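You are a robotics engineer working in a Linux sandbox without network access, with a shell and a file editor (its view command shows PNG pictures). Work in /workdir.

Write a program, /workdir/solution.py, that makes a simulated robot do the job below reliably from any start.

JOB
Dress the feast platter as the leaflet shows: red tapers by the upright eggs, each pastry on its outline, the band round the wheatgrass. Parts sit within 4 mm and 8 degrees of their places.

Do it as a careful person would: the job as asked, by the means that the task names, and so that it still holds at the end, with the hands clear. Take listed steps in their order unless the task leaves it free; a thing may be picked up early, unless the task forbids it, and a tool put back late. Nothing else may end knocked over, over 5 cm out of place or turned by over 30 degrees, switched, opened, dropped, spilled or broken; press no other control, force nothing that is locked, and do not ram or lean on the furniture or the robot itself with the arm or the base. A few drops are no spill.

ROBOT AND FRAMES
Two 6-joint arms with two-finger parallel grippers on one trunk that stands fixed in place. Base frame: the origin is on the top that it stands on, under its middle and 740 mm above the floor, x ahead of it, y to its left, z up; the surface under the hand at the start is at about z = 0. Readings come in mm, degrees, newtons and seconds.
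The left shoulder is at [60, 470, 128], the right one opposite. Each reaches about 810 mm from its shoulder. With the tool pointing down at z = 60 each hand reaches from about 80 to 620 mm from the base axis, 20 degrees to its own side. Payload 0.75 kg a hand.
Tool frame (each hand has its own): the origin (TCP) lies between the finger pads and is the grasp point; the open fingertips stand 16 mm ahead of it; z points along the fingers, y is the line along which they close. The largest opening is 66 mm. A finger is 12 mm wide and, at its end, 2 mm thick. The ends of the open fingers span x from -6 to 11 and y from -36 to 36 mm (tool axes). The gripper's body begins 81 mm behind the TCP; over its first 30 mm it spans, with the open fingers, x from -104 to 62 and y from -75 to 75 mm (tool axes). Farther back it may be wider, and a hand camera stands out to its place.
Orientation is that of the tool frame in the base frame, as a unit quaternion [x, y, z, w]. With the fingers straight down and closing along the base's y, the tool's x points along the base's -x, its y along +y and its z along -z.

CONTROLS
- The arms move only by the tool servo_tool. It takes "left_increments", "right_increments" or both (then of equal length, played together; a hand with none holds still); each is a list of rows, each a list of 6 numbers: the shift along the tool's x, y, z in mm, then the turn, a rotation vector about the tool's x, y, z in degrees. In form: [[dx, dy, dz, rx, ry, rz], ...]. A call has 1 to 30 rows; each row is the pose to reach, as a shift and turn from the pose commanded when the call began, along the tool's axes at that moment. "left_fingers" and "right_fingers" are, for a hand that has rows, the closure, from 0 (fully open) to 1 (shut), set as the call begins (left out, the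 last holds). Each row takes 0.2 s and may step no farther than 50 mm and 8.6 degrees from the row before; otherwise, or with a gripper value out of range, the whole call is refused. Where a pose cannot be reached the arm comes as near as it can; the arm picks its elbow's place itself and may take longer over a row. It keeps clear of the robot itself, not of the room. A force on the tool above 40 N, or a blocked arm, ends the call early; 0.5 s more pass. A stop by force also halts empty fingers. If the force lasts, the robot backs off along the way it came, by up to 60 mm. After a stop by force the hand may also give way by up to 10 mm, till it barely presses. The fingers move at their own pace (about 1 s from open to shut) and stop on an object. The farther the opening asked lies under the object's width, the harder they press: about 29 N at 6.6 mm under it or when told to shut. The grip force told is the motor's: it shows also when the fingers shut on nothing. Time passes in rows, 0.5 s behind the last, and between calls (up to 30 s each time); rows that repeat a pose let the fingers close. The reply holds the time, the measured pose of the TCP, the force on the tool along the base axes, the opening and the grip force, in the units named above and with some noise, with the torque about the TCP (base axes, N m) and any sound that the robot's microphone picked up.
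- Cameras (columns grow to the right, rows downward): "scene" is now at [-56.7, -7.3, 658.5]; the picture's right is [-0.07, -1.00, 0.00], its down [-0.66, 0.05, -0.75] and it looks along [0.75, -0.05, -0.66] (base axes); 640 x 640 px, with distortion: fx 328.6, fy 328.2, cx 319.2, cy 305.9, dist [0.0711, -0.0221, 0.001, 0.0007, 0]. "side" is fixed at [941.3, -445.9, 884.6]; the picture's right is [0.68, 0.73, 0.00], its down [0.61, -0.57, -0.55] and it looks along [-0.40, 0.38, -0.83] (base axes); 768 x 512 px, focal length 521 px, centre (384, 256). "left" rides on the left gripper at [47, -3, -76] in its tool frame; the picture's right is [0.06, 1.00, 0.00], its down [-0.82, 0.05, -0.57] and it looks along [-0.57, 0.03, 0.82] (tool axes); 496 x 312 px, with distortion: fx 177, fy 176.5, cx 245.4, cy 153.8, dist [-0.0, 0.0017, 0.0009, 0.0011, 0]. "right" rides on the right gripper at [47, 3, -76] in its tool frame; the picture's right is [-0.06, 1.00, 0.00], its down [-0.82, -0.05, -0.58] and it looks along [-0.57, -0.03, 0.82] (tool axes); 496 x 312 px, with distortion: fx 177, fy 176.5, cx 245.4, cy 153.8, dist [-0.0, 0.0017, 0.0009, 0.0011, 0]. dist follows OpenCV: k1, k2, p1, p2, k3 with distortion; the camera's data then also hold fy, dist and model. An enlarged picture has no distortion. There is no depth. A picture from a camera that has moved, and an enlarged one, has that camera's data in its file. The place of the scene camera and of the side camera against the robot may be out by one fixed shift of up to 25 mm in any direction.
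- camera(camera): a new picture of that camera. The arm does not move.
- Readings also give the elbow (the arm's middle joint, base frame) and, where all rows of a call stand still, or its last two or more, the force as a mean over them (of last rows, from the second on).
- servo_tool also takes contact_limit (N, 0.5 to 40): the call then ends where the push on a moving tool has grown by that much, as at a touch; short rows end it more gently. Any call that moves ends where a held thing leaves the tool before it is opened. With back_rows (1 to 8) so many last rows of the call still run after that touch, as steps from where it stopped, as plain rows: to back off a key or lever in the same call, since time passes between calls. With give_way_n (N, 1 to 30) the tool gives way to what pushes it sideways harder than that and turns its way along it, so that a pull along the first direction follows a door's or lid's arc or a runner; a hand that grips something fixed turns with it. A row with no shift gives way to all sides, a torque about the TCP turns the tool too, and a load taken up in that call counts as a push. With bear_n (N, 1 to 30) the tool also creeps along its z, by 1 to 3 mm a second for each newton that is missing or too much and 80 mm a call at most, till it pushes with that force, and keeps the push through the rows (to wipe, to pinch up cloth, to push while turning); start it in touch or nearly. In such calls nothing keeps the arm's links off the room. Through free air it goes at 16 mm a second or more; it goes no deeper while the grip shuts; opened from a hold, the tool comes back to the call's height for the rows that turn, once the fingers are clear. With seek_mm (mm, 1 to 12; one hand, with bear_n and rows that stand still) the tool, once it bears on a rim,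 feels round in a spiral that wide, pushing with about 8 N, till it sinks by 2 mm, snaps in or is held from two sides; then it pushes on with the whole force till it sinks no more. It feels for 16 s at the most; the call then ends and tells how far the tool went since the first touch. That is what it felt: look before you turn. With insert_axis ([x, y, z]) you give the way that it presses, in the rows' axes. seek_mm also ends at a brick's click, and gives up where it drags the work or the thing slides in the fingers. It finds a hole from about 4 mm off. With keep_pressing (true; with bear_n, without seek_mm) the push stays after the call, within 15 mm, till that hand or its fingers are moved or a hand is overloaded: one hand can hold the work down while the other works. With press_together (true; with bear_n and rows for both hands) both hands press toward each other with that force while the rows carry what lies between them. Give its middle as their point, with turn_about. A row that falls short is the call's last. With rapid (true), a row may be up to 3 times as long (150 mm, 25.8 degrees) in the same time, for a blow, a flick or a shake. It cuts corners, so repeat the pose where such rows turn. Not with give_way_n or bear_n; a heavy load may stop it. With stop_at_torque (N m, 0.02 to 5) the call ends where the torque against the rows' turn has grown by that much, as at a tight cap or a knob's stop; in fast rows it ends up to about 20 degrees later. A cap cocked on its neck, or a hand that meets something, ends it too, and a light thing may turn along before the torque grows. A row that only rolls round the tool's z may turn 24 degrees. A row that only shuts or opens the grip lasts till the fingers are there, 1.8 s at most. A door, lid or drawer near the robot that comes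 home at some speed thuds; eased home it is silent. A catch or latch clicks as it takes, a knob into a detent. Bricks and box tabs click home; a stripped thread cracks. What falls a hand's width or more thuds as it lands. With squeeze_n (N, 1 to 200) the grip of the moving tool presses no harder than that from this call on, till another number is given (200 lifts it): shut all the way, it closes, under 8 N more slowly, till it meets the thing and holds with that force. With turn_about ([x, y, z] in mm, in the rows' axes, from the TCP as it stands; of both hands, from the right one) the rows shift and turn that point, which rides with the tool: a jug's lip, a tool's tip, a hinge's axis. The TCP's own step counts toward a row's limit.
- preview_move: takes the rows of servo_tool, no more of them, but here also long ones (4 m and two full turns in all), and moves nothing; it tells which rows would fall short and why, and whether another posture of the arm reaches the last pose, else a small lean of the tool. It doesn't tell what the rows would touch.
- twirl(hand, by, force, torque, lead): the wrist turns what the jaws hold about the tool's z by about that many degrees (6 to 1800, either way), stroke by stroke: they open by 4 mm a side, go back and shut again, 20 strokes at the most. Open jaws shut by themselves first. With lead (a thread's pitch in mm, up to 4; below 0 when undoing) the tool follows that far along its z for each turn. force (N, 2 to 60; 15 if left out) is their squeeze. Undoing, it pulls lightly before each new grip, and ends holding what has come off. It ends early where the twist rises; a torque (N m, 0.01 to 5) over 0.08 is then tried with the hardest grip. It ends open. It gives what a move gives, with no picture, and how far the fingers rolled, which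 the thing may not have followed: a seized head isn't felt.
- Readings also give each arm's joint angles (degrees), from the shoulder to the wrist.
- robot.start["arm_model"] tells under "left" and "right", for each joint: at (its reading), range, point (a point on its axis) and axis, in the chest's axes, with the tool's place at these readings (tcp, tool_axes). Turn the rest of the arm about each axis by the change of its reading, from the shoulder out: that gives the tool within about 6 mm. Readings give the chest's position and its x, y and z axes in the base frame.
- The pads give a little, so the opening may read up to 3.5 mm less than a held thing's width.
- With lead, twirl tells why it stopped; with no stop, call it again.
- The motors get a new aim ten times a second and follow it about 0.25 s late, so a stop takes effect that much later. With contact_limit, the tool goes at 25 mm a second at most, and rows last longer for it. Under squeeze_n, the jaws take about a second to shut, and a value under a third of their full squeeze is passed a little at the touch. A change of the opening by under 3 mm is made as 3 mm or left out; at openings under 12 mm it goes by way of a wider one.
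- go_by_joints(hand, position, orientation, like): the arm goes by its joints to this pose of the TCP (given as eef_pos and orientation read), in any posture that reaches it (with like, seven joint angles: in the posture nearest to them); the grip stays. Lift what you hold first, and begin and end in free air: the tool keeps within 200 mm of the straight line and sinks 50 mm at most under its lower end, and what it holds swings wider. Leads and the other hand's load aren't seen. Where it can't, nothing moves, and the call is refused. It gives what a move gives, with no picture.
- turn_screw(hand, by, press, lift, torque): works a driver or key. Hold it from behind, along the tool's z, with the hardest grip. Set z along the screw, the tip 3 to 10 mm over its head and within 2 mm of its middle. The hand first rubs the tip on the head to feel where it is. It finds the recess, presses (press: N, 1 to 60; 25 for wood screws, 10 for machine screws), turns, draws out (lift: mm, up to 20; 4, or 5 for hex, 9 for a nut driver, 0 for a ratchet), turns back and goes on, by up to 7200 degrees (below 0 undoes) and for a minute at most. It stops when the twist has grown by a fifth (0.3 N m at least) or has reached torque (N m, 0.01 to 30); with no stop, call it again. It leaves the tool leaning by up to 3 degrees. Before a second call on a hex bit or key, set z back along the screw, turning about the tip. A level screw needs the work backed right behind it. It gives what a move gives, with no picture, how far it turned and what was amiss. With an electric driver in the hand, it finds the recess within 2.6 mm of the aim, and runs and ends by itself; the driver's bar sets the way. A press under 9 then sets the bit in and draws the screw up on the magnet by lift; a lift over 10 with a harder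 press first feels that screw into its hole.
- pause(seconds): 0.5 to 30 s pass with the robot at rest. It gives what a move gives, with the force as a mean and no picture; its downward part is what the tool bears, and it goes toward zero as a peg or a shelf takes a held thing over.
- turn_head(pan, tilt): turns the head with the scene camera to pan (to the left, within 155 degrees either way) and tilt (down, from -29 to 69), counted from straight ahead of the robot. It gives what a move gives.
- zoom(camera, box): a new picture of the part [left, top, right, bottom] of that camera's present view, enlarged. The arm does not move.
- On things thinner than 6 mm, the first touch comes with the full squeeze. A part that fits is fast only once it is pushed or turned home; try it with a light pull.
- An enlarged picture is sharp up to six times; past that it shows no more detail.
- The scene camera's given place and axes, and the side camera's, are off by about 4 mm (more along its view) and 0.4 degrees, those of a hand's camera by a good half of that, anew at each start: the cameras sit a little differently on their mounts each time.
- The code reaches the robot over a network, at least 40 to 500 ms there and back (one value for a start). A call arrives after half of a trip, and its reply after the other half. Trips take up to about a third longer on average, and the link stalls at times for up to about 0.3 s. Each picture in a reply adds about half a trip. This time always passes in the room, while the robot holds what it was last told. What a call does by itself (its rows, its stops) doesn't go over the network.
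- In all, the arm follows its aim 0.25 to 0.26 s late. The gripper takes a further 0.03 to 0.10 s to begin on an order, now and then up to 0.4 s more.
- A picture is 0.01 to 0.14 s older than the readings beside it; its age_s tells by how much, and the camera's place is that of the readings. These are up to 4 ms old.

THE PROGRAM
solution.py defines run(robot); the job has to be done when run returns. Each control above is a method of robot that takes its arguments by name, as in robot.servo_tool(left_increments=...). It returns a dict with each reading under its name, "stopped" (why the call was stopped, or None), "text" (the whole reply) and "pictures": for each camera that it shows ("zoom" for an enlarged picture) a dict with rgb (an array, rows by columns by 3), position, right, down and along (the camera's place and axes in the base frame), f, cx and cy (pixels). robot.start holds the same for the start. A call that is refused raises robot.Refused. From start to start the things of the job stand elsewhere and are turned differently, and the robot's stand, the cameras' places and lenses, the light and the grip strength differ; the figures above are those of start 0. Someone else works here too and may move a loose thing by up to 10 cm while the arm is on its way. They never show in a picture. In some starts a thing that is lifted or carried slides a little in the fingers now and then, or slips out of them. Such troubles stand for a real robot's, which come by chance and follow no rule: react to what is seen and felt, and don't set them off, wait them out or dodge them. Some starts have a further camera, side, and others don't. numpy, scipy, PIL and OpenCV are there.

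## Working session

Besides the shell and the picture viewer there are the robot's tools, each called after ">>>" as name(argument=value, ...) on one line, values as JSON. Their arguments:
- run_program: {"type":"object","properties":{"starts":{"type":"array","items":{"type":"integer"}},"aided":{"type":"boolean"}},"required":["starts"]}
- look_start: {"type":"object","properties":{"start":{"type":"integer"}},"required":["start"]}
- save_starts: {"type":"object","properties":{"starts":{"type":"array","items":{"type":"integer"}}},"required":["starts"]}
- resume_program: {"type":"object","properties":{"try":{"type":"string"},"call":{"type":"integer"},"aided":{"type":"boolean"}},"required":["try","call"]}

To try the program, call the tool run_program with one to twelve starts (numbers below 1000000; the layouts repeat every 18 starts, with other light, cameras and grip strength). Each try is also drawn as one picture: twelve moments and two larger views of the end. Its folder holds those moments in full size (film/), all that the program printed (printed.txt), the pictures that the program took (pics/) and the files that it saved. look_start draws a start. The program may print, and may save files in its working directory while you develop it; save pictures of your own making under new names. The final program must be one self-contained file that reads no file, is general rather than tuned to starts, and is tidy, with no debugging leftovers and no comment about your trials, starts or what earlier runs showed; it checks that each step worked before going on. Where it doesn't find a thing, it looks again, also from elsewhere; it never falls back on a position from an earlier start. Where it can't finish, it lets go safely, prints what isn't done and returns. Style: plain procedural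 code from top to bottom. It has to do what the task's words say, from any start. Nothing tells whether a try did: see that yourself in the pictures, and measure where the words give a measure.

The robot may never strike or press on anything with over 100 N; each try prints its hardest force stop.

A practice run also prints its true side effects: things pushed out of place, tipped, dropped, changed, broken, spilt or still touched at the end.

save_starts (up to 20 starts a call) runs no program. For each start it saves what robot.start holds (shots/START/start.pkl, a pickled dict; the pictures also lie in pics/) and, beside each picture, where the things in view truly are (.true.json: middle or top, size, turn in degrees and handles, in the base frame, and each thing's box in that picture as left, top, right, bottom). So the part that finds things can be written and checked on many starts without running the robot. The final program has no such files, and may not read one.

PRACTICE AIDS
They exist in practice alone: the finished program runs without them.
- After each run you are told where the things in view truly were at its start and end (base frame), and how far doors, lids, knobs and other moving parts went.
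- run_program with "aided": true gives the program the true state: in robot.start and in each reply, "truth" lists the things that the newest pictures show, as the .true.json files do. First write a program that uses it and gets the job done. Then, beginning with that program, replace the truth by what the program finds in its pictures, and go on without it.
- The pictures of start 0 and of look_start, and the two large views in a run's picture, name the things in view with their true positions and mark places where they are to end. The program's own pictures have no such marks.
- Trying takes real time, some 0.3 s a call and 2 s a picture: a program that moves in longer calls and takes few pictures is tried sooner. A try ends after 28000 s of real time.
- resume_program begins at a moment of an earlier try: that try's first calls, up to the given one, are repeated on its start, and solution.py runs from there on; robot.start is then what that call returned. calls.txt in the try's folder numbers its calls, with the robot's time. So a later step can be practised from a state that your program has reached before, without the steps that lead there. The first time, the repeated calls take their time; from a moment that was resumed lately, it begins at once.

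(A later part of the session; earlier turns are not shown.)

```bash
cd /workdir && sed -n 50,140p src/p2_see.py; cat src/p3b_fit.py
```

```text
        middle = np.clip((pixels.min(0) + pixels.max(0)) / 2, share * size / 2, size - share * size / 2)
    window = np.r_[middle - share * size / 2, middle + share * size / 2].round().astype(int).tolist()
    return as_view(camera, robot.zoom(camera=camera, box=window)["pictures"]["zoom"])


def as_view(camera, picture):
    view = dict(camera=camera, image=picture["rgb"].astype(np.float32) * LENS[camera]["gain"], f=picture["f"],
                centre=np.array([picture["cx"], picture["cy"]]), pose=WORLD["scene"], arms=arm_bodies(camera))
    if camera != "scene":
        view["q"] = link_angles(camera, given_pose(picture) @ inv(ARM[camera]["given_mount"]))
        view["tool"] = tool_at(camera, view["q"])
        view["pose"] = view["tool"] @ ARM[camera]["mount"]
    return view


def around(centre, radius, low=0.0, high=0.0):
    """Points that span an upright cylinder, to aim a picture at."""
    return np.vstack([circle(radius, low, 12), circle(radius, high, 12)]) + [centre[0], centre[1], 0]


def top_view(view, centre, half, height, scale):
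    """The picture laid flat at a height: columns run along x, rows along y."""
    ticks = np.arange(-half, half + scale / 2, scale)
    x, y = np.meshgrid(centre[0] + ticks, centre[1] + ticks)
    return sample(view["image"], project(view, np.stack([x, y, np.full(x.shape, height)], -1)))


def edge_points(corners, spacing):
    """Points along a closed anticlockwise outline, and its outward normals there."""
    points, normals = [], []
    for a, b in zip(corners, np.roll(corners, -1, 0)):
        count = max(1, int(norm(b - a) / spacing))
        points += [a + (b - a) * (k + 0.5) / count for k in range(count)]
        normals += [unit(np.r_[b[1] - a[1], a[0] - b[0], np.zeros(len(a) - 2)])] * count
    return np.array(points), np.array(normals)


def peak_offset(score, offsets):
    """Where each row of scores peaks, between the samples, and how high."""
    k = np.argmax(score[:, 1:-1], 1) + 1
    before, top, after = (score[np.arange(len(k)), k + n] for n in (-1, 0, 1))
    nudge = np.clip(0.5 * (before - after) / np.minimum(before - 2 * top + after, -1e-6), -1, 1)
    return offsets[k] + nudge * (offsets[1] - offsets[0]), top, k


# ---------------------------------------------------------------- the platter

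FLOOR = 5.0
DIAMOND_MARK = np.array([[86.2, 0, 0], [122, -21.8, 0], [157.8, 0, 0], [122, 21.8, 0]])
MOON_MARK = np.array([[105.6 + 39 * np.cos(a), 37.3 * np.sin(a), 0] for a in np.radians(np.arange(-90, 91, 7.5))])
MARKS = ([apply(turn("z", a), DIAMOND_MARK) for a in range(30, 360, 60)]
         + [apply(turn("z", a), MOON_MARK) for a in range(0, 360, 120)])
MARK_POINTS, MARK_NORMALS = (np.vstack(part) for part in zip(*[edge_points(mark, 2.5) for mark in MARKS]))


def warmth(colours):
    """Nought on white and grey, high on copper."""
    return (colours[..., 0] - colours[..., 2]) / (colours[..., 0] + colours[..., 2] + 10)


def mark_edges(view, platter, reach):
    """Find the white outlines' edges near where they are expected."""
    points, normals = apply(platter, MARK_POINTS), MARK_NORMALS @ platter[:3, :3].T
    pixels = project(view, points)
    along = unit(project(view, points + np.cross([0, 0, 0.5], normals)) - pixels)
    across = along[:, ::-1] * [1, -1]
    across *= np.sign(np.sum(across * (project(view, points + 0.5 * normals) - pixels), 1))[:, None]
    offsets = np.arange(-reach - 3, reach + 3.01, 0.5)
    colours = np.nan_to_num(sample(view["image"], pixels[:, None] + across[:, None] * offsets[:, None]))
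    warm, lit = warmth(colours), colours[..., 0] > 45
    step = warm[:, 12:] - warm[:, :-12]
    fitting = (warm[:, :-12] < 0.2) & (step > 0.09) & lit[:, :-12] & lit[:, 12:]
    drop = colours[:, 5:-7, 2] - colours[:, 7:-5, 2]
    found, strength, k = peak_offset(drop * cv2.dilate(np.uint8(fitting), np.ones((1, 3))), offsets[6:-6])
    good = (strength > 12) & fitting[np.arange(len(k)), k]
    glare = colours[np.arange(len(k)), k + 12, 2] / (colours[np.arange(len(k)), k, 2] + 1)
    return good, pixels + across * found[:, None], across, np.clip(glare, 0, 1.2)


def fit_marks(view, platter, spread, reaches):
    """Adjust the platter's pose to one picture; returns it, its information and the edges that agree."""
    start, bias = platter, np.zeros(3)
    prior = np.diag(1 / np.r_[spread, 0.3, 0.3, 1.0] ** 2)
    for reach in reaches:
        good, found, across, glare = mark_edges(view, platter, reach)
        if good.sum() < 12:
            return start, prior[:6, :6], 0
        for _ in range(3):
            def misfit(change):
                wider, blur, shine = bias + change[6:]
                pixels = project(view, apply(platter @ from_row(change[:6]), MARK_POINTS + wider * MARK_NORMALS))


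# ---------------------------------------------------------------- fitting outlines

STEP = np.array([0.2, 0.3, 0.3, 0.2, 0, -0.2, -0.3, -0.3, -0.2])


def outline(view, pose, piece, count):
    """Points round a part's outline in the picture, with their pixels and outward normals."""
    points = apply(pose, piece["points"])
    pixels = project(view, points)
    if piece["normals"] is not None:
        ahead = np.cross(piece["facing"], piece["normals"]) @ pose[:3, :3].T
        return points, pixels, unit((project(view, points + 0.2 * ahead) - pixels)[:, ::-1] * [-1, 1])
    order = cv2.convexHull(pixels.astype(np.float32), returnPoints=False)[:, 0]
    order = np.r_[order, order[0]]
    sides = np.diff(pixels[order], axis=0)
    arc = np.r_[0, np.cumsum(norm(sides, axis=1) + 1e-6)]
    along = (np.arange(count) + 0.5) / count * arc[-1]
    k = np.searchsorted(arc, along) - 1
    share = ((along - arc[k]) / (arc[k + 1] - arc[k]))[:, None]
    rim = points[order[k]] * (1 - share) + points[order[k + 1]] * share
    return rim, project(view, rim), unit(sides[k, ::-1] * [1, -1])


def middle_of(kind, pose):
    return apply(pose, KINDS[kind]["middle"])


def sort_of(kind):
    """What a thing is, whichever way up it lies."""
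    return KINDS[kind].get("sort", kind)


def look_alike(kind, other):
    """Whether the other thing makes this one's outline hard to tell, even from behind it."""
    theirs, mine = KINDS[other]["parts"], KINDS[kind]["parts"]
    return kind in LOOSE and (theirs[0]["tint"] is mine[0]["tint"] if theirs else other in ("socket", "ring"))


def blockers(view, kind, pose, others, alike=True):
    """Faces of the bodies that may hide a thing from the camera, with or without those that look like it."""
    eye, found = view["pose"][:3, 3], list(view["arms"])
    ray = middle_of(kind, pose) - eye
    for other in others:
        its_pose, towards = other["pose"], middle_of(other["kind"], other["pose"]) - eye
        scale = min(1, 0.6 * norm(ray) / norm(towards)) if alike and look_alike(kind, other["kind"]) else 1
        nearest = ray * np.clip(scale * towards @ ray / (ray @ ray), 0, 1)
        if norm(scale * towards - nearest) < KINDS[kind]["radius"] + KINDS[other["kind"]]["radius"]:
            its_pose = frame(eye, scale * np.eye(3)) @ frame(-eye) @ its_pose
            wider = [0, 0, 0, scale < 1 and other["kind"] == kind]
            found += [(planes - wider) @ inv(its_pose) for planes in KINDS[other["kind"]]["hulls"]]
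    return found


def behind(eye, points, bodies):
    """Which points lie behind one of the convex bodies, seen from the eye."""
    covered = np.zeros(len(points), bool)
    for planes in bodies:
        start, end = planes[:, :3] @ eye + planes[:, 3], points @ planes[:, :3].T + planes[:, 3]
        crossing = start / np.where(np.abs(start - end) < 1e-9, 1e-9, start - end)
        enter = np.where(start > 0, np.where(end > 0, 1.0, crossing), 0).max(1)
        covered |= enter < np.where((start <= 0) & (end > 0), crossing, 1).min(1)
    return covered


def hidden(view, points, bodies):
    pixels = project(view, points)
    outside = np.any((pixels < 3) | (pixels > np.array(view["image"].shape[1::-1]) - 3), 1)
    return outside | behind(view["pose"][:3, 3], points, bodies)


def find_edges(view, pose, piece, reach, bodies):
    """Look across a part's outline, within reach mm, for the place where its tint falls off."""
    rim, pixels, normals = outline(view, pose, piece, piece["count"])
    scale, reach = view["f"] / norm(rim.mean(0) - view["pose"][:3, 3]), min(reach, 2 * piece["depth"] ** 1.6)
    width = max(0.9 / scale, 0.4 + 0.12 * reach)
    offsets = np.arange(-reach - 1.7 * width, reach + 1.8 * width, width / 3) * scale
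    lines = pixels[:, None] + normals[:, None] * offsets[:, None]
    colours = sum(sample(view["image"], lines + k * normals[:, None, ::-1] * [1, -1]) for k in (-1.2, 0, 1.2)) / 3
    values = piece["tint"](np.nan_to_num(colours)) + 0 * colours[..., 0]
    steps, contrast = (np.nan_to_num(sliding_window_view(row, 9, 1) @ STEP) for row in (values, colours))
    steps *= ramp(norm(contrast, axis=-1), 4, 14)
    nearness = 1 / (1 + 0.5 * (offsets[4:-4] / (reach * scale)) ** 2)
    found, strength, _ = peak_offset(steps * nearness, offsets[4:-4])
    shown = piece["normals"] is None or unit(view["pose"][:3, 3] - rim) @ pose[:3, :3] @ piece["facing"] > 0.15
    clear = ~hidden(view, rim, bodies) & shown
    return dict(points=apply(inv(pose), rim), pixels=pixels + normals * found[:, None], normals=normals, clear=clear,
                strength=clear * ramp(strength, 0.1, 0.45), scale=np.full(len(rim), scale))


def all_edges(view, pose, parts, reach, bodies):
    edges = [find_edges(view, pose, piece, reach, bodies) for piece in parts]
    return dict({key: np.concatenate([edge[key] for edge in edges]) for key in edges[0]},
                view={key: view[key] for key in ("camera", "pose", "f", "centre")})


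def edge_errors(edges, pose):
    """How far, in mm, the outline at this pose lies from the edges found."""
    return np.sum((project(edges["view"], apply(pose, edges["points"])) - edges["pixels"]) * edges["normals"],
                  1) / edges["scale"]


def agreement(edges, pose):
    """The share of the visible outline that the picture bears out."""
    return np.sum(edges["strength"] * ramp(np.abs(edge_errors(edges, pose)), 1.2, 0.15)) / max(edges["clear"].sum(), 1)


def colouring(view, kind, pose, others):
    """How far the picture shows the thing's colours inside its outline."""
    shares, bodies = [], blockers(view, kind, pose, others, False)
    for points, tint in KINDS[kind]["skin"]:
        points = apply(pose, points)
        points = points[~hidden(view, points, bodies)]
        shares += [np.mean(tint(sample(view["image"], project(view, points))))] if len(points) > 2 else []
    return min(shares, default=1.0)


def height_over_ground(kind, pose):
    points = apply(pose, KINDS[kind]["body"])
    return np.min(points[:, 2] - ground(points))


def belief(kind, guess, doubt, axes=np.eye(3), grounded=False):
    """What is expected of a pose before looking: a function that gives its surprise."""
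    def surprise(pose):
        tilt = (pose[:3, :3] @ guess[:3, :3].T)[[2, 0, 1, 1, 2, 0], [1, 2, 0, 2, 0, 1]]
        change = np.r_[(middle_of(kind, pose) - middle_of(kind, guess)) @ axes, 28.65 * (tilt[:3] - tilt[3:]) @ axes]
        return np.r_[change / doubt, [height_over_ground(kind, pose) / 0.4] if grounded else []]
    return surprise


def adjust(kind, pose, sightings, surprise, reach, slack=(0.01,)):
    """The pose that best meets the edges of one or more pictures.

    Each picture may be shifted by its slack, and may show the thing a little stouter or thinner.
    """
    drift, centre = np.zeros((len(sightings), 4)), frame(KINDS[kind]["middle"])
    spread = np.c_[slack, slack, slack, np.full(len(slack), 0.4)]
    weight = np.concatenate([edges["strength"] / (0.3 + 1.2 / edges["scale"]) ** 2 for edges in sightings])
    for _ in range(2 * len(sightings)):
        def misfit(change):
            trial, drifts = pose @ centre @ from_row(change[:6]) @ inv(centre), drift + change[6:].reshape(-1, 4)
            errors = [edge_errors(edges, frame(off[:3]) @ trial) + off[3] for edges, off in zip(sightings, drifts)]
            return np.concatenate(errors + [surprise(trial), (drifts / spread).ravel()])
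        error, slope = jacobian(misfit, 6 + drift.size)
        trust = np.r_[weight / (1 + (2.5 * error[:len(weight)] / reach) ** 2) ** 2, np.ones(len(error) - len(weight))]
        change = -np.linalg.solve(slope.T @ (slope * trust[:, None]), slope.T @ (trust * error))
        pose, drift = pose @ centre @ from_row(change[:6]) @ inv(centre), drift + change[6:].reshape(-1, 4)
    return pose


def straightened(view, points, grain, border):
    """The picture round the points at grain mm a pixel; the scene camera's as if it looked straight down."""
    pose = frame(view["pose"][:3, 3]) @ turn("x", 180) if view["camera"] == "scene" else view["pose"]
    small = dict(pose=pose, f=np.median(apply(inv(pose), points)[:, 2]) / grain, centre=np.zeros(2))
    pixels = np.clip(project(small, points), -2 * small["f"], 2 * small["f"])
    small["centre"] = border - pixels.min(0)
    grid = np.stack(np.meshgrid(*[np.arange(int(size) + 2 * border) + 0.5 for size in np.ptp(pixels, axis=0)]), -1)
    blur = 0.4 * grain * view["f"] / norm(points.mean(0) - pose[:3, 3])
    return dict(small, image=sample(cv2.GaussianBlur(view["image"], (0, 0), blur),
                                    project(view, pose[:3, 3] + 100 * rays(small, grid))))


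def candidates(view, parts, poses, span, grain, taken=()):
    """Shift each rough pose about by span mm to where the picture resembles the thing; best first."""
    spots, half = np.array([apply(pose, parts[0]["points"].mean(0)) for pose in poses]), int(span / grain)
    small = straightened(view, np.vstack([apply(pose, piece["points"]) for pose in poses for piece in parts]),
                         grain, half + 12)
    image = small["image"]
    free = np.ones(image.shape[:2], np.float32)
    for other in taken:
        for piece in KINDS[other["kind"]]["parts"]:
            if piece["normals"] is None and piece["tint"] is not not_red:
                cv2.fillConvexPoly(free, np.int32(outline(small, other["pose"], piece, 32)[1]), np.nan)
    windows = [sliding_window_view(np.pad(piece["tint"](np.nan_to_num(image)) * free + 0 * image[..., 0], half,
                                          constant_values=np.nan), (2 * half + 1,) * 2) for piece in parts]
    found = []
    for pose, spot in zip(poses, spots):
        score, count = 0, 0
        for piece, window in zip(parts, windows):
            _, pixels, normals = outline(small, pose, piece, piece["count"] // 2)
            inner, outer = (np.clip(np.int32(pixels + way * piece["depth"] / grain * normals), 0,
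                                    np.array(image.shape[1::-1]) - 1).T for way in (-1, 1))
            steps = np.clip(window[inner[1], inner[0]] - window[outer[1], outer[0]], -0.5, 0.5)
            score, count = score + np.nansum(steps, 0), count + len(pixels)
        for row, column in np.argwhere((score == cv2.dilate(score, np.ones((9, 9)))) & (score > 0.06 * count)):
            there = at_height(small, project(small, spot) + [column - half, row - half], spot[2])
            found.append((score[row, column] / count, frame(there - spot) @ pose))
    return [pose for _, pose in sorted(found, key=lambda item: -item[0])]


def sight(view, kind, guesses, span, expect, others, parts=None):
    """Fit a thing to one picture from the best of some guesses; expect gives the belief that goes with a guess."""
    parts = parts or KINDS[kind]["parts"]
    bodies = blockers(view, kind, guesses[0], others)
    rough = span and candidates(view, parts, guesses, span, min(piece["depth"] for piece in parts) / 1.6)
    best = dict(kind=kind, agreement=0.0, view=view)
    for pose in (rough or guesses[:1])[:3]:
        surprise = expect(pose)
        for reach in (4, 2.5, 1.5, 1.2):
            edges = all_edges(view, pose, parts, reach, bodies)
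            pose = adjust(kind, pose, [edges], surprise, reach)
        if agreement(edges, pose) >= best["agreement"]:
            best.update(pose=pose, agreement=agreement(edges, pose), edges=edges, visible=edges["clear"].mean(),
                        colouring=colouring(view, kind, pose, others))
        if best["agreement"] > 0.8:
            break
    return best
```

```bash
cd /workdir && cat src/p3c_world.py
```

```text
# ---------------------------------------------------------------- keeping track of the table

STRIPS = (-570, -430, -290, -150, -10, 110, 230, 360, 480)
FLAT = np.cos(np.radians(5))
# For a thing in a fitting: how high it sits, the height on it at which it is held, and its play there.
SEATS = {("egg", "cup"): (3.3, 25, 4), ("egg", "ring"): (2, 25, 0.6), ("band", "pot"): (36, 0, 2.5),
         ("pot", "collar"): (0, 3, 0.5), ("red taper", "socket"): (0, 7, 0.4), ("yellow taper", "socket"): (0, 7, 0.4)}
LIKENESS = {"pot": 0.27, "red taper": 0.5, "yellow taper": 0.47, "band": 0.36, "egg": 0.5, "pakhlava": 0.45,
            "shekerbura": 0.42, "platter": 0.4, **dict.fromkeys(FALLEN, 0.57), "upturned shekerbura": 0.62}


def ground(points, margin=0.0):
    """Height of the table, board or platter under the points."""
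    height = np.where(norm(points[..., :2] - WORLD["platter"][:2, 3], axis=-1) < 163 + margin, FLOOR, 0.0)
    for board in WORLD["boards"]:
        inside = np.all(np.abs((points - board[:3, 3]) @ board[:3, :2]) < BOARD_HALF + margin, -1)
        height = np.where(inside, BOARD_TOP, height)
    return height


def on_platter(pose, platter=None):
    return norm(pose[:2, 3] - (WORLD["platter"] if platter is None else platter)[:2, 3]) < 160


def scenery(*but):
    """All that stands on the table, but for the given things and those in a hand."""
    platter = WORLD["platter"]
    fittings = ([dict(kind="platter", pose=platter), dict(kind="collar", pose=platter)]
                + [dict(kind="ring", pose=platter @ turn("z", a) @ shift(122)) for a in (60, 180, 300)]
                + [dict(kind="socket", pose=platter @ turn("z", a) @ shift(65)) for a in range(0, 360, 60)])
    but += tuple(ARM[hand]["held"] for hand in HANDS)
    return [thing for thing in WORLD["fixed"] + fittings + WORLD["things"] if not any(thing is one for one in but)]


def obstacles(*but):
    return np.vstack([placed_balls(thing["kind"], thing["pose"]) for thing in scenery(*but)])


def seat(kind, pose):
    """Where the thing sits in a fitting: its point that is held there, where that belongs, and the play."""
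    for other in scenery() if kind == "egg" or pose[2, 2] > 0.9 else ():
        if (kind, other["kind"]) in SEATS:
            height, held_at, play = SEATS[kind, other["kind"]]
            place = apply(other["pose"], [0, 0, height + held_at])
            if norm((apply(pose, [0, 0, held_at]) - place)[:2]) < (8 if kind == "pot" else 13):
                return [0, 0, held_at], place, play
    return None


def sunk_in(kind, pose, others):
    """How deep a thing at this pose would lie in each of the balls."""
    mine = placed_balls(kind, pose)
    return np.max(mine[:, 3:] + others[:, 3] - norm(mine[:, None, :3] - others[:, :3], axis=-1), 0)


def downhill(kind, pose):
    """The way that a pastry slopes off a board's edge or off another thing, or nothing where it lies flat."""
    if kind not in PASTRIES:
        return None
    ring, place = circle(38, 0, 36), pose[:3, 3]
    heights = ground(ring + place)
    if np.ptp(heights) > 5:
        return heading(-heights @ ring)
    props = near(obstacles(*[thing for thing in WORLD["things"] if norm(thing["pose"][:3, 3] - place) < 20]),
                 place[None], 40)
    props = props[sunk_in(kind, shift(*place[:2], heights.max()) @ turn("z", heading(pose[:3, 0])), props) > 4]
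    return heading(place - props[:, :3].mean(0)) if len(props) else None


def resting(kind, pose):
    if downhill(kind, pose) is not None:
        level = min(ground(pose[:3, 3] + circle(38, 0, 36)), key=lambda height: abs(height - pose[2, 3]))
        return shift(*pose[:2, 3], level) @ turn("z", heading(pose[:3, 0])) if pose[2, 2] > FLAT else pose
    fitting = seat(kind, pose)
    return shift(z=fitting[1][2] - apply(pose, fitting[0])[2] if fitting else -height_over_ground(kind, pose)) @ pose


def along_ray(view, kind, pose, rise):
    """The pose that lies so much higher and looks the same from this camera."""
    ray = middle_of(kind, pose) - view["pose"][:3, 3]
    return frame(ray * rise / min(ray[2], -1)) @ pose


def set_down(view, kind, pose):
    for _ in range(2):
        pose = along_ray(view, kind, pose, resting(kind, pose)[2, 3] - pose[2, 3])
    return resting(kind, pose)


def flat_sight(view, kind, guesses, span, others=(), parts=None):
    return sight(view, kind, guesses, span, lambda pose: belief(kind, pose, [9, 9, 0.01, 0.01, 0.01, 4]), others, parts)


def find_furniture(robot):
    """Find the leaflet's stand and both boards, and with them the holders, cups, tea things and the table's edge."""
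    found = []
    for kind, x, y, yaws in (("leaflet", 290, 0, range(-30, 31, 2)), ("board", 490, 290, range(-10, 11)),
                             ("board", 490, -350, range(-10, 11))):
        for span in (110, 220):
            view = look(robot, "scene", around((x - 100 * (kind == "leaflet"), y), 150 + span))
            seen = flat_sight(view, kind, [shift(x, y) @ turn("z", yaw) for yaw in yaws], span, found[:1])
            if seen["agreement"] > 0.22:
                break
        else:
            raise Trouble(f"the {kind} was not found")
        found.append(seen)
    leaflet, left, right = (seen["pose"] for seen in found)
    WORLD["boards"] = [left, right]
    WORLD.setdefault("edge", min(left[0, 3], right[0, 3]) + 230)
    WORLD["fixed"] = ([dict(kind="leaflet", pose=leaflet), WORLD.setdefault("tea", dict(kind="tea things", pose=left))]
                      + [dict(kind="cup", pose=right @ shift(100, y, BOARD_TOP)) for y in (-78, 0, 78)]
                      + [dict(kind="holder", pose=right @ shift(x, y - 1, BOARD_TOP))
                         for x in (-114, -61) for y in (-75, 0, 75)])


def leanings(view, kind, pose):
    """The pose, or for a pastry by a board's edge or on another thing the ways that it may lie there."""
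    way, found = downhill(kind, pose), []
    if way is None:
        return [pose]
    level = frame(pose[:3, 3]) @ turn("z", heading(pose[:3, 0]))
    heights, skew = ground(pose[:3, 3] + circle(38, 0, 36)), wrap(way - heading(WORLD["boards"][0][:3, 0]), 90)
    if np.ptp(heights) > 5:
        slopes = itertools.product((way - skew, way)[:1 + (abs(skew) > 12)], (9, 18, 27), [0])
        slopes = [(0, 0, BOARD_TOP), (0, 0, 0), *slopes]
    else:
        lowest = float(ground(pose[:3, 3] + apply(turn("z", way), [20, 0, 0])))
        slopes = [(0, 0, lowest), *itertools.product((way - 25, way + 25), (14, 27, 40), [lowest])]
    for way, tilt, lowest in slopes:
        lean = spun(kind, level, [tilt], turn("z", way)[:3, :3], "y")[0]
        lean = along_ray(view, kind, lean, lowest - apply(lean, KINDS[kind]["body"])[:, 2].min())
        if (ground(lean[:3, 3], 3 if lowest > FLOOR else -5) > FLOOR) == (lowest > FLOOR):
            found.append(lean)
    return found or [pose]


def resting_belief(kind, pose):
    """What is expected of a thing that rests somewhere about this pose."""
    if downhill(kind, pose) is not None:
        return belief(kind, pose, [8, 8, 0.4, 1.5, 1.5, 15] if pose[2, 2] > FLAT else [8, 8, 1.5, 4, 4, 15])
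    if seat(kind, pose):
        (point, place, play), rough = seat(kind, pose), belief(kind, pose, [8, 8, 8, 4, 4, 15])
        return lambda trial: np.r_[rough(trial), (apply(trial, point) - place) / [play, play, 0.7]]
    tilt = 1.0 if pose[2, 2] > 0.999 and not on_platter(pose) else 4.0
    return belief(kind, pose, [8, 8, 8, tilt, tilt, 15], grounded=True)


def resting_sight(view, kind, guesses, span, others):
    return sight(view, kind, [set_down(view, kind, guess) for guess in guesses], span,
                 lambda pose: resting_belief(kind, set_down(view, kind, pose)), others)


def convincing(seen, share=1.0, visible=0.25):
    return seen["agreement"] > share * LIKENESS[seen["kind"]] and seen["visible"] > visible and seen["colouring"] > 0.5


def spun(kind, pose, angles, axes=np.eye(3), axis="z"):
    """The pose turned about its middle by each of the angles."""
    pivot = frame(middle_of(kind, pose), axes)
    return [pivot @ turn(axis, angle) @ inv(pivot) @ pose for angle in angles]


def attitudes(kind, fallen):
    """The ways a thing may rest."""
    if kind in PASTRIES:
        return [turn("z", yaw) for yaw in range(0, 180 if kind == "pakhlava" else 360, 15)]
    lying = [turn("z", yaw) @ turn("y", {"egg": 101, "pot": 97}.get(kind, 90))
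             for yaw in range(0, 360, 10 if "taper" in kind else 20)]
    return [np.eye(4)] + lying * (fallen or kind == "egg")


def askew(pose, tilt):
    """The ways that an egg may lie in a cup or ring at this tilt."""
    upright = frame(middle_of("egg", pose) - KINDS["egg"]["middle"])
    return [spun("egg", upright, [tilt], turn("z", yaw)[:3, :3], "y")[0] for yaw in range(0, 360, 30)]


def missing(kind):
    return KINDS[sort_of(kind)]["count"] - sum(sort_of(thing["kind"]) == sort_of(kind) for thing in WORLD["things"])


def overlaps(kind, pose, limit):
    """Whether a thing at this pose would lie inside one that is known."""
    return any(sunk_in(kind, pose, placed_balls(other["kind"], other["pose"])).max() > limit
               for other in WORLD["things"]
               if norm(other["pose"][:3, 3] - pose[:3, 3]) < 130 and {kind, other["kind"]} != {"pot", "band"})


def framed(view, kind, pose):
    return not hidden(view, apply(pose, KINDS[kind]["body"]), []).any()


def admit(seen):
    """Add a sighting to the things known, unless it is weak, lies where nothing can or has proved false before."""
    kind, pose = seen["kind"], seen["pose"]
    false = any(kind == its and norm(middle_of(kind, pose) - place) < 9 for its, place in WORLD["mirages"])
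    share = 1.1 if kind == "shekerbura" else 1.0 if on_platter(pose) or "upturned" in kind else 0.82
    weak = not convincing(seen, share + 0.3 * ramp(seen["visible"], 0.6, 0.25))
    beyond = middle_of(kind, pose)[0] > WORLD["edge"] + 15 or abs(pose[1, 3]) > 620
    if not missing(kind) or weak or false or beyond or overlaps(kind, pose, 5.5):
        return False
    WORLD["things"].append(seen)
    return True


def rough_poses(view, kind, centres, fallen):
    """Where near the centres the picture roughly resembles a thing of this kind; best first."""
    tint = KINDS[kind]["parts"][0]["tint"]
    level = [shift(z=7 - apply(pose, KINDS[kind]["body"])[:, 2].min()) @ pose for pose in attitudes(kind, fallen)]
    poses = [frame([*centre, 0] - middle_of(kind, pose) * [1, 1, 0]) @ pose for centre in centres for pose in level]
    rough = candidates(view, [piece for piece in KINDS[kind]["parts"] if piece["normals"] is None], poses, 65, 1.5,
                       [thing for thing in WORLD["things"] if KINDS[thing["kind"]]["parts"][0]["tint"] is tint])
    return [pose for pose in rough[:400] if framed(view, kind, pose)]


def merit(seen):
    """Ranks rival sightings of one thing."""
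    return seen["agreement"] - LIKENESS[seen["kind"]] + 0.12 * seen["pose"][2, 2] + 0.2 * (seen["colouring"] > 0.5)


def search(view, kind, centres, fallen):
    """Add the things of this kind that show near the centres and are not known yet."""
    forms = [kind] + [form for form in FALLEN if fallen and WORLD["doubt"] >= 1 and sort_of(form) == kind]
    for form in forms:
        rough, failures = rough_poses(view, form, centres, fallen) if missing(kind) else [], 0
        while rough and missing(kind) and failures < (4 if form == kind else 2):
            alike = [norm(middle_of(form, pose) - middle_of(form, rough[0])) < 14 for pose in rough]
            here, rough = list(itertools.compress(rough, alike)), [pose for pose, same in zip(rough, alike) if not same]
            if overlaps(form, here[0], 8 if len(forms) == 1 else 16):
                continue
            if kind in PASTRIES:
                tries = [(its, spun(its, lean, range(0, 180 if its == "pakhlava" else 360, 6), lean[:3, :3]), 13)
                         for its in forms for lean in leanings(view, its, here[0])]
            else:
                tries = [(kind, spun(kind, pose, (0, -7, 7)), 5) for upright in (True, False)
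                         for pose in [pose for pose in here if (pose[2, 2] > 0.7) == upright][:2]]
            sightings = [resting_sight(view, *trial, scenery()) for trial in tries]
            failures += not admit(max(sightings, key=merit))


def forget(thing):
    WORLD["things"] = [other for other in WORLD["things"] if other is not thing]


def distrust(thing):
    """Forget the thing, and do not take what shows there for it again."""
    forget(thing)
    WORLD["mirages"].append((thing["kind"], middle_of(thing["kind"], thing["pose"])))
    raise Trouble(f"the {thing['kind']} is not as it seemed")


def recheck(view):
    """Confirm, follow or forget each known thing that the picture should show.

    What was once seen to sit in its fitting on the platter stays there as long as its colours show.
    """
    for thing in [thing for thing in scenery() if sort_of(thing["kind"]) in LOOSE]:
        kind, pose, others = thing["kind"], thing["pose"], scenery(thing)
        bodies = blockers(view, kind, pose, others)
        edges = framed(view, kind, pose) and all_edges(view, pose, KINDS[kind]["parts"], 1.2, bodies)
        if not edges or edges["clear"].mean() < 0.3:
            continue
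        borne, thing["view"] = agreement(edges, pose), view
        shows = on_platter(pose) and colouring(view, kind, pose, others) > 0.5
        if borne < 1.3 * LIKENESS[kind] and not (shows and thing.get("seated") and kind not in PASTRIES):
            seen = resting_sight(view, kind, spun(kind, pose, (0, -6, 6)), 8, others)
            if convincing(seen, 0.9) and seen["agreement"] > borne + 0.12:
                thing.update(seen)
            elif borne < 0.55 * LIKENESS[kind] and edges["clear"].mean() > 0.45 and not (shows and in_place(thing)):
                forget(thing)
        thing["seated"] = in_place(thing)


def move_platter(pose):
    for thing in scenery():
        if sort_of(thing["kind"]) in LOOSE and on_platter(thing["pose"]):
            thing["pose"] = pose @ inv(WORLD["platter"]) @ thing["pose"]
    WORLD["platter"] = pose


def find_platter(robot, wide=True):
    """Follow the platter, with what lies on it; returns the picture, or nothing where it is not found nearby."""
    for span, yaws in ((10, (0, -3, 3)), (140, range(-56, 57, 4)))[:1 + wide]:
        for _ in range(2):
            before = WORLD["platter"]
            view = look(robot, "scene", around(before[:3, 3], 165 + span, 0, 60))
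            others = [thing for thing in scenery() if thing["kind"] != "platter"]
            seen = flat_sight(view, "platter", spun("platter", before, yaws), span, others)
            if seen["agreement"] < LIKENESS["platter"] * (0.6 if span > 10 else 1):
                break
            move_platter(shift(*seen["pose"][:2, 3], FLOOR) @ turn("z", heading(seen["pose"][:3, 0])))
            if span == 10:
                return view
            span, yaws = 10, (0, -3, 3)
    if wide:
        raise Trouble("the platter was not found")
    return None


def survey(robot, everywhere=False):
    """Check the platter and the side of the table that is worked from next; look all over for whatever is missing."""
    views, boards = {}, WORLD["edge"] - 222

    def strip(x, y):
        if (x, y) not in views:
            views[x, y] = look(robot, "scene", box([x - 200, x + 200], [y - 105, y + 105], [0, 100]))
            recheck(views[x, y])
        return views[x, y]

    view = find_platter(robot)
    recheck(view)
    for kind, slot in open_slots(filter(missing, LOOSE)):
        seen = resting_sight(view, kind, [WORLD["platter"] @ slot], 0, scenery())
        if not admit(seen) and kind == "egg" and seen["colouring"] > 0.9 and seen["visible"] > 0.2:
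            admit(dict(seen, agreement=1, visible=1, pose=askew(WORLD["platter"] @ slot, 12)[0]))
    for thing in WORLD["things"]:
        if not on_platter(thing["pose"]) and (everywhere or sort_of(thing["kind"]) in next_step()):
            x = boards + (35 if thing["pose"][0, 3] > boards - 135 else -130)
            strip(x, min(STRIPS, key=lambda y: abs(y - thing["pose"][1, 3]) - 60 * ((x, y) in views)))
    for (x, fallen), kind in itertools.product(((35, False), (-130, False), (35, True), (-130, True)), LOOSE):
        home = 300 if KINDS[kind]["hand"] == "left" else -350
        for y in sorted(STRIPS, key=lambda y: abs(y - home)):
            if missing(kind) and abs(y - home) < 500 and (everywhere or kind in next_step() or x > 0 and not fallen):
                search(strip(boards + x, y), kind, box(boards + x + np.array([-150, -40, 70, 170]), [y - 40, y + 40],
                                                       [0])[:, :2], fallen)


def look_around(robot, kind):
    """Search from above with the hands' cameras for what the scene camera does not show."""
    home = 300 if KINDS[kind]["hand"] == "left" else -350
    for y, x in itertools.product(sorted(range(-460, 430, 220), key=lambda y: abs(y - home))[:4], (120, -100)):
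        hand, spot = HANDS[y < 0], np.array([WORLD["home"][0, 3] + x, y, 0])
        outward = unit((spot - SHOULDER[hand]) * [1, 1, 0])
        above = within_reach(hand, pointing_down(spot - 130 * outward + [0, 0, 210], heading(outward)))
        if missing(kind) and travel(robot, hand, above, must=False):
            search(look(robot, hand, around(spot, 150)), kind, box(*(spot[:2, None] + [-55, 55]), [0])[:, :2], True)
            travel(robot, hand, PARK[hand])


def inspect(robot, hand, thing):
    """Refine a resting thing's pose with the hand's camera; trouble where it is not there."""
    kind, pose, others = thing["kind"], thing["pose"], scenery(thing)
    view = look(robot, hand, around(middle_of(kind, pose), KINDS[kind]["radius"] + 8, 0, 2 * middle_of(kind, pose)[2]))
    yaws = [0, -18, 18] if kind in PASTRIES and pose[2, 2] < FLAT else [0]
    yaws += [yaw + 180 for yaw in yaws if kind in PASTRIES[1:]]
    families = [spun(kind, lean, (0, -6, 6))
                for way in spun(kind, pose, yaws) for lean in leanings(thing["view"], kind, way)]
    if kind == "egg":
        ways = [set_down(thing["view"], kind, frame(middle_of(kind, pose) - middle_of(kind, way)) @ way)
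                for way in attitudes(kind, True)]
        families += [ways[:1], ways[1:]]
        families += [askew(pose, tilt) for tilt in range(25, 180, 25) if seat(kind, pose) and pose[2, 2] < FLAT]
    best, share = (-np.inf, None, None), 0.5 if kind == "pot" and pose[2, 2] > 0.9 else 0.85
    for guesses in families:
        close = resting_sight(view, kind, guesses, 9, others)
        far = resting_sight(thing["view"], kind, [close["pose"]], 9, others)
        apart = norm(middle_of(kind, close["pose"]) - middle_of(kind, far["pose"]))
        score = close["agreement"] + far["agreement"] - apart / 12
        if convincing(close, share) and apart < 7 and score > best[0]:
            best = (score, close, far)
    if best[1] is None:
        distrust(thing)
    thing["pose"] = merged(kind, [seen for seen in best[1:] if convincing(seen, share)],
                           resting_belief(kind, resting(kind, best[1]["pose"])), hand)


def merged(kind, sightings, surprise, trusted):
    """One pose from the sightings of a hand's camera and of the scene camera, true to the trusted one."""
    slack = [0.25 if seen["view"]["camera"] == trusted else 0.8 for seen in sightings]
    pose = sightings[0]["pose"]
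    for reach in (12, 4, 2):
        pose = adjust(kind, pose, [seen["edges"] for seen in sightings], surprise, reach, slack)
    return pose


FIRM, SLACK = [1, 0.7, 1, 1, 1.2, 1.5], [3, 1, 3, 2, 6, 3]


def sight_held(view, kind, poses, span, doubt, hold):
    return sight(view, kind, poses, span, lambda rough: belief(kind, rough, doubt, hold[:3, :3]), scenery())


def support(sightings):
    """The share of all visible outline that the pictures bear out."""
    return np.average([seen["agreement"] for seen in sightings], weights=[seen["visible"] + 0.01 for seen in sightings])


def has_slid(robot, hand, measure):
    """Look whether the held thing has moved in the fingers and, if asked, measure how it sits there."""
    thing, hold = ARM[hand]["held"], tool(hand)
    kind, pose, pivot = thing["kind"], hold @ thing["in_hand"], hold @ frame(PAD)
    span = middle_of(kind, pose) + (KINDS[kind]["radius"] + 6) * box(*[(-0.8, 0.8)] * 3)
    views = [look(robot, camera, span) for camera in (("scene",) if kind == "pot" else (hand, "scene")[:1 + measure])]
    sightings, slid = [sight_held(view, kind, [pose], 0, FIRM, hold) for view in views], False
    if support(sightings) < 1.3 * LIKENESS[kind] and sightings[0]["visible"] > 0.3:
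        guesses = [pivot @ turn("y", angle) @ inv(pivot) @ pose for angle in sorted(range(-42, 43, 6), key=abs)]
        guesses += spun(kind, pose, range(-48, 49, 6), pose[:3, :3]) if kind in PASTRIES else []
        fits = [sight_held(views[0], kind, *trial, SLACK, hold) for trial in ((guesses[:3], 5), (guesses, 16))]
        first = max(fits, key=lambda seen: seen["agreement"] * min(seen["visible"], sightings[0]["visible"]))
        again = [first] + [sight_held(view, kind, [first["pose"]], 5, SLACK, hold) for view in views[1:]]
        if convincing(first, 0.85) and support(again) > support(sightings) + (0.12 if measure else 0.28):
            sightings, slid = again, True
    sightings = [seen for seen in sightings if convincing(seen, 0.7, 0.15)]
    if sightings and (measure or slid):
        pose = merged(kind, sightings, belief(kind, pose, SLACK if slid else FIRM, hold[:3, :3]), "scene")
    thing["pose"], thing["in_hand"] = pose, inv(hold) @ pose
    return slid
```

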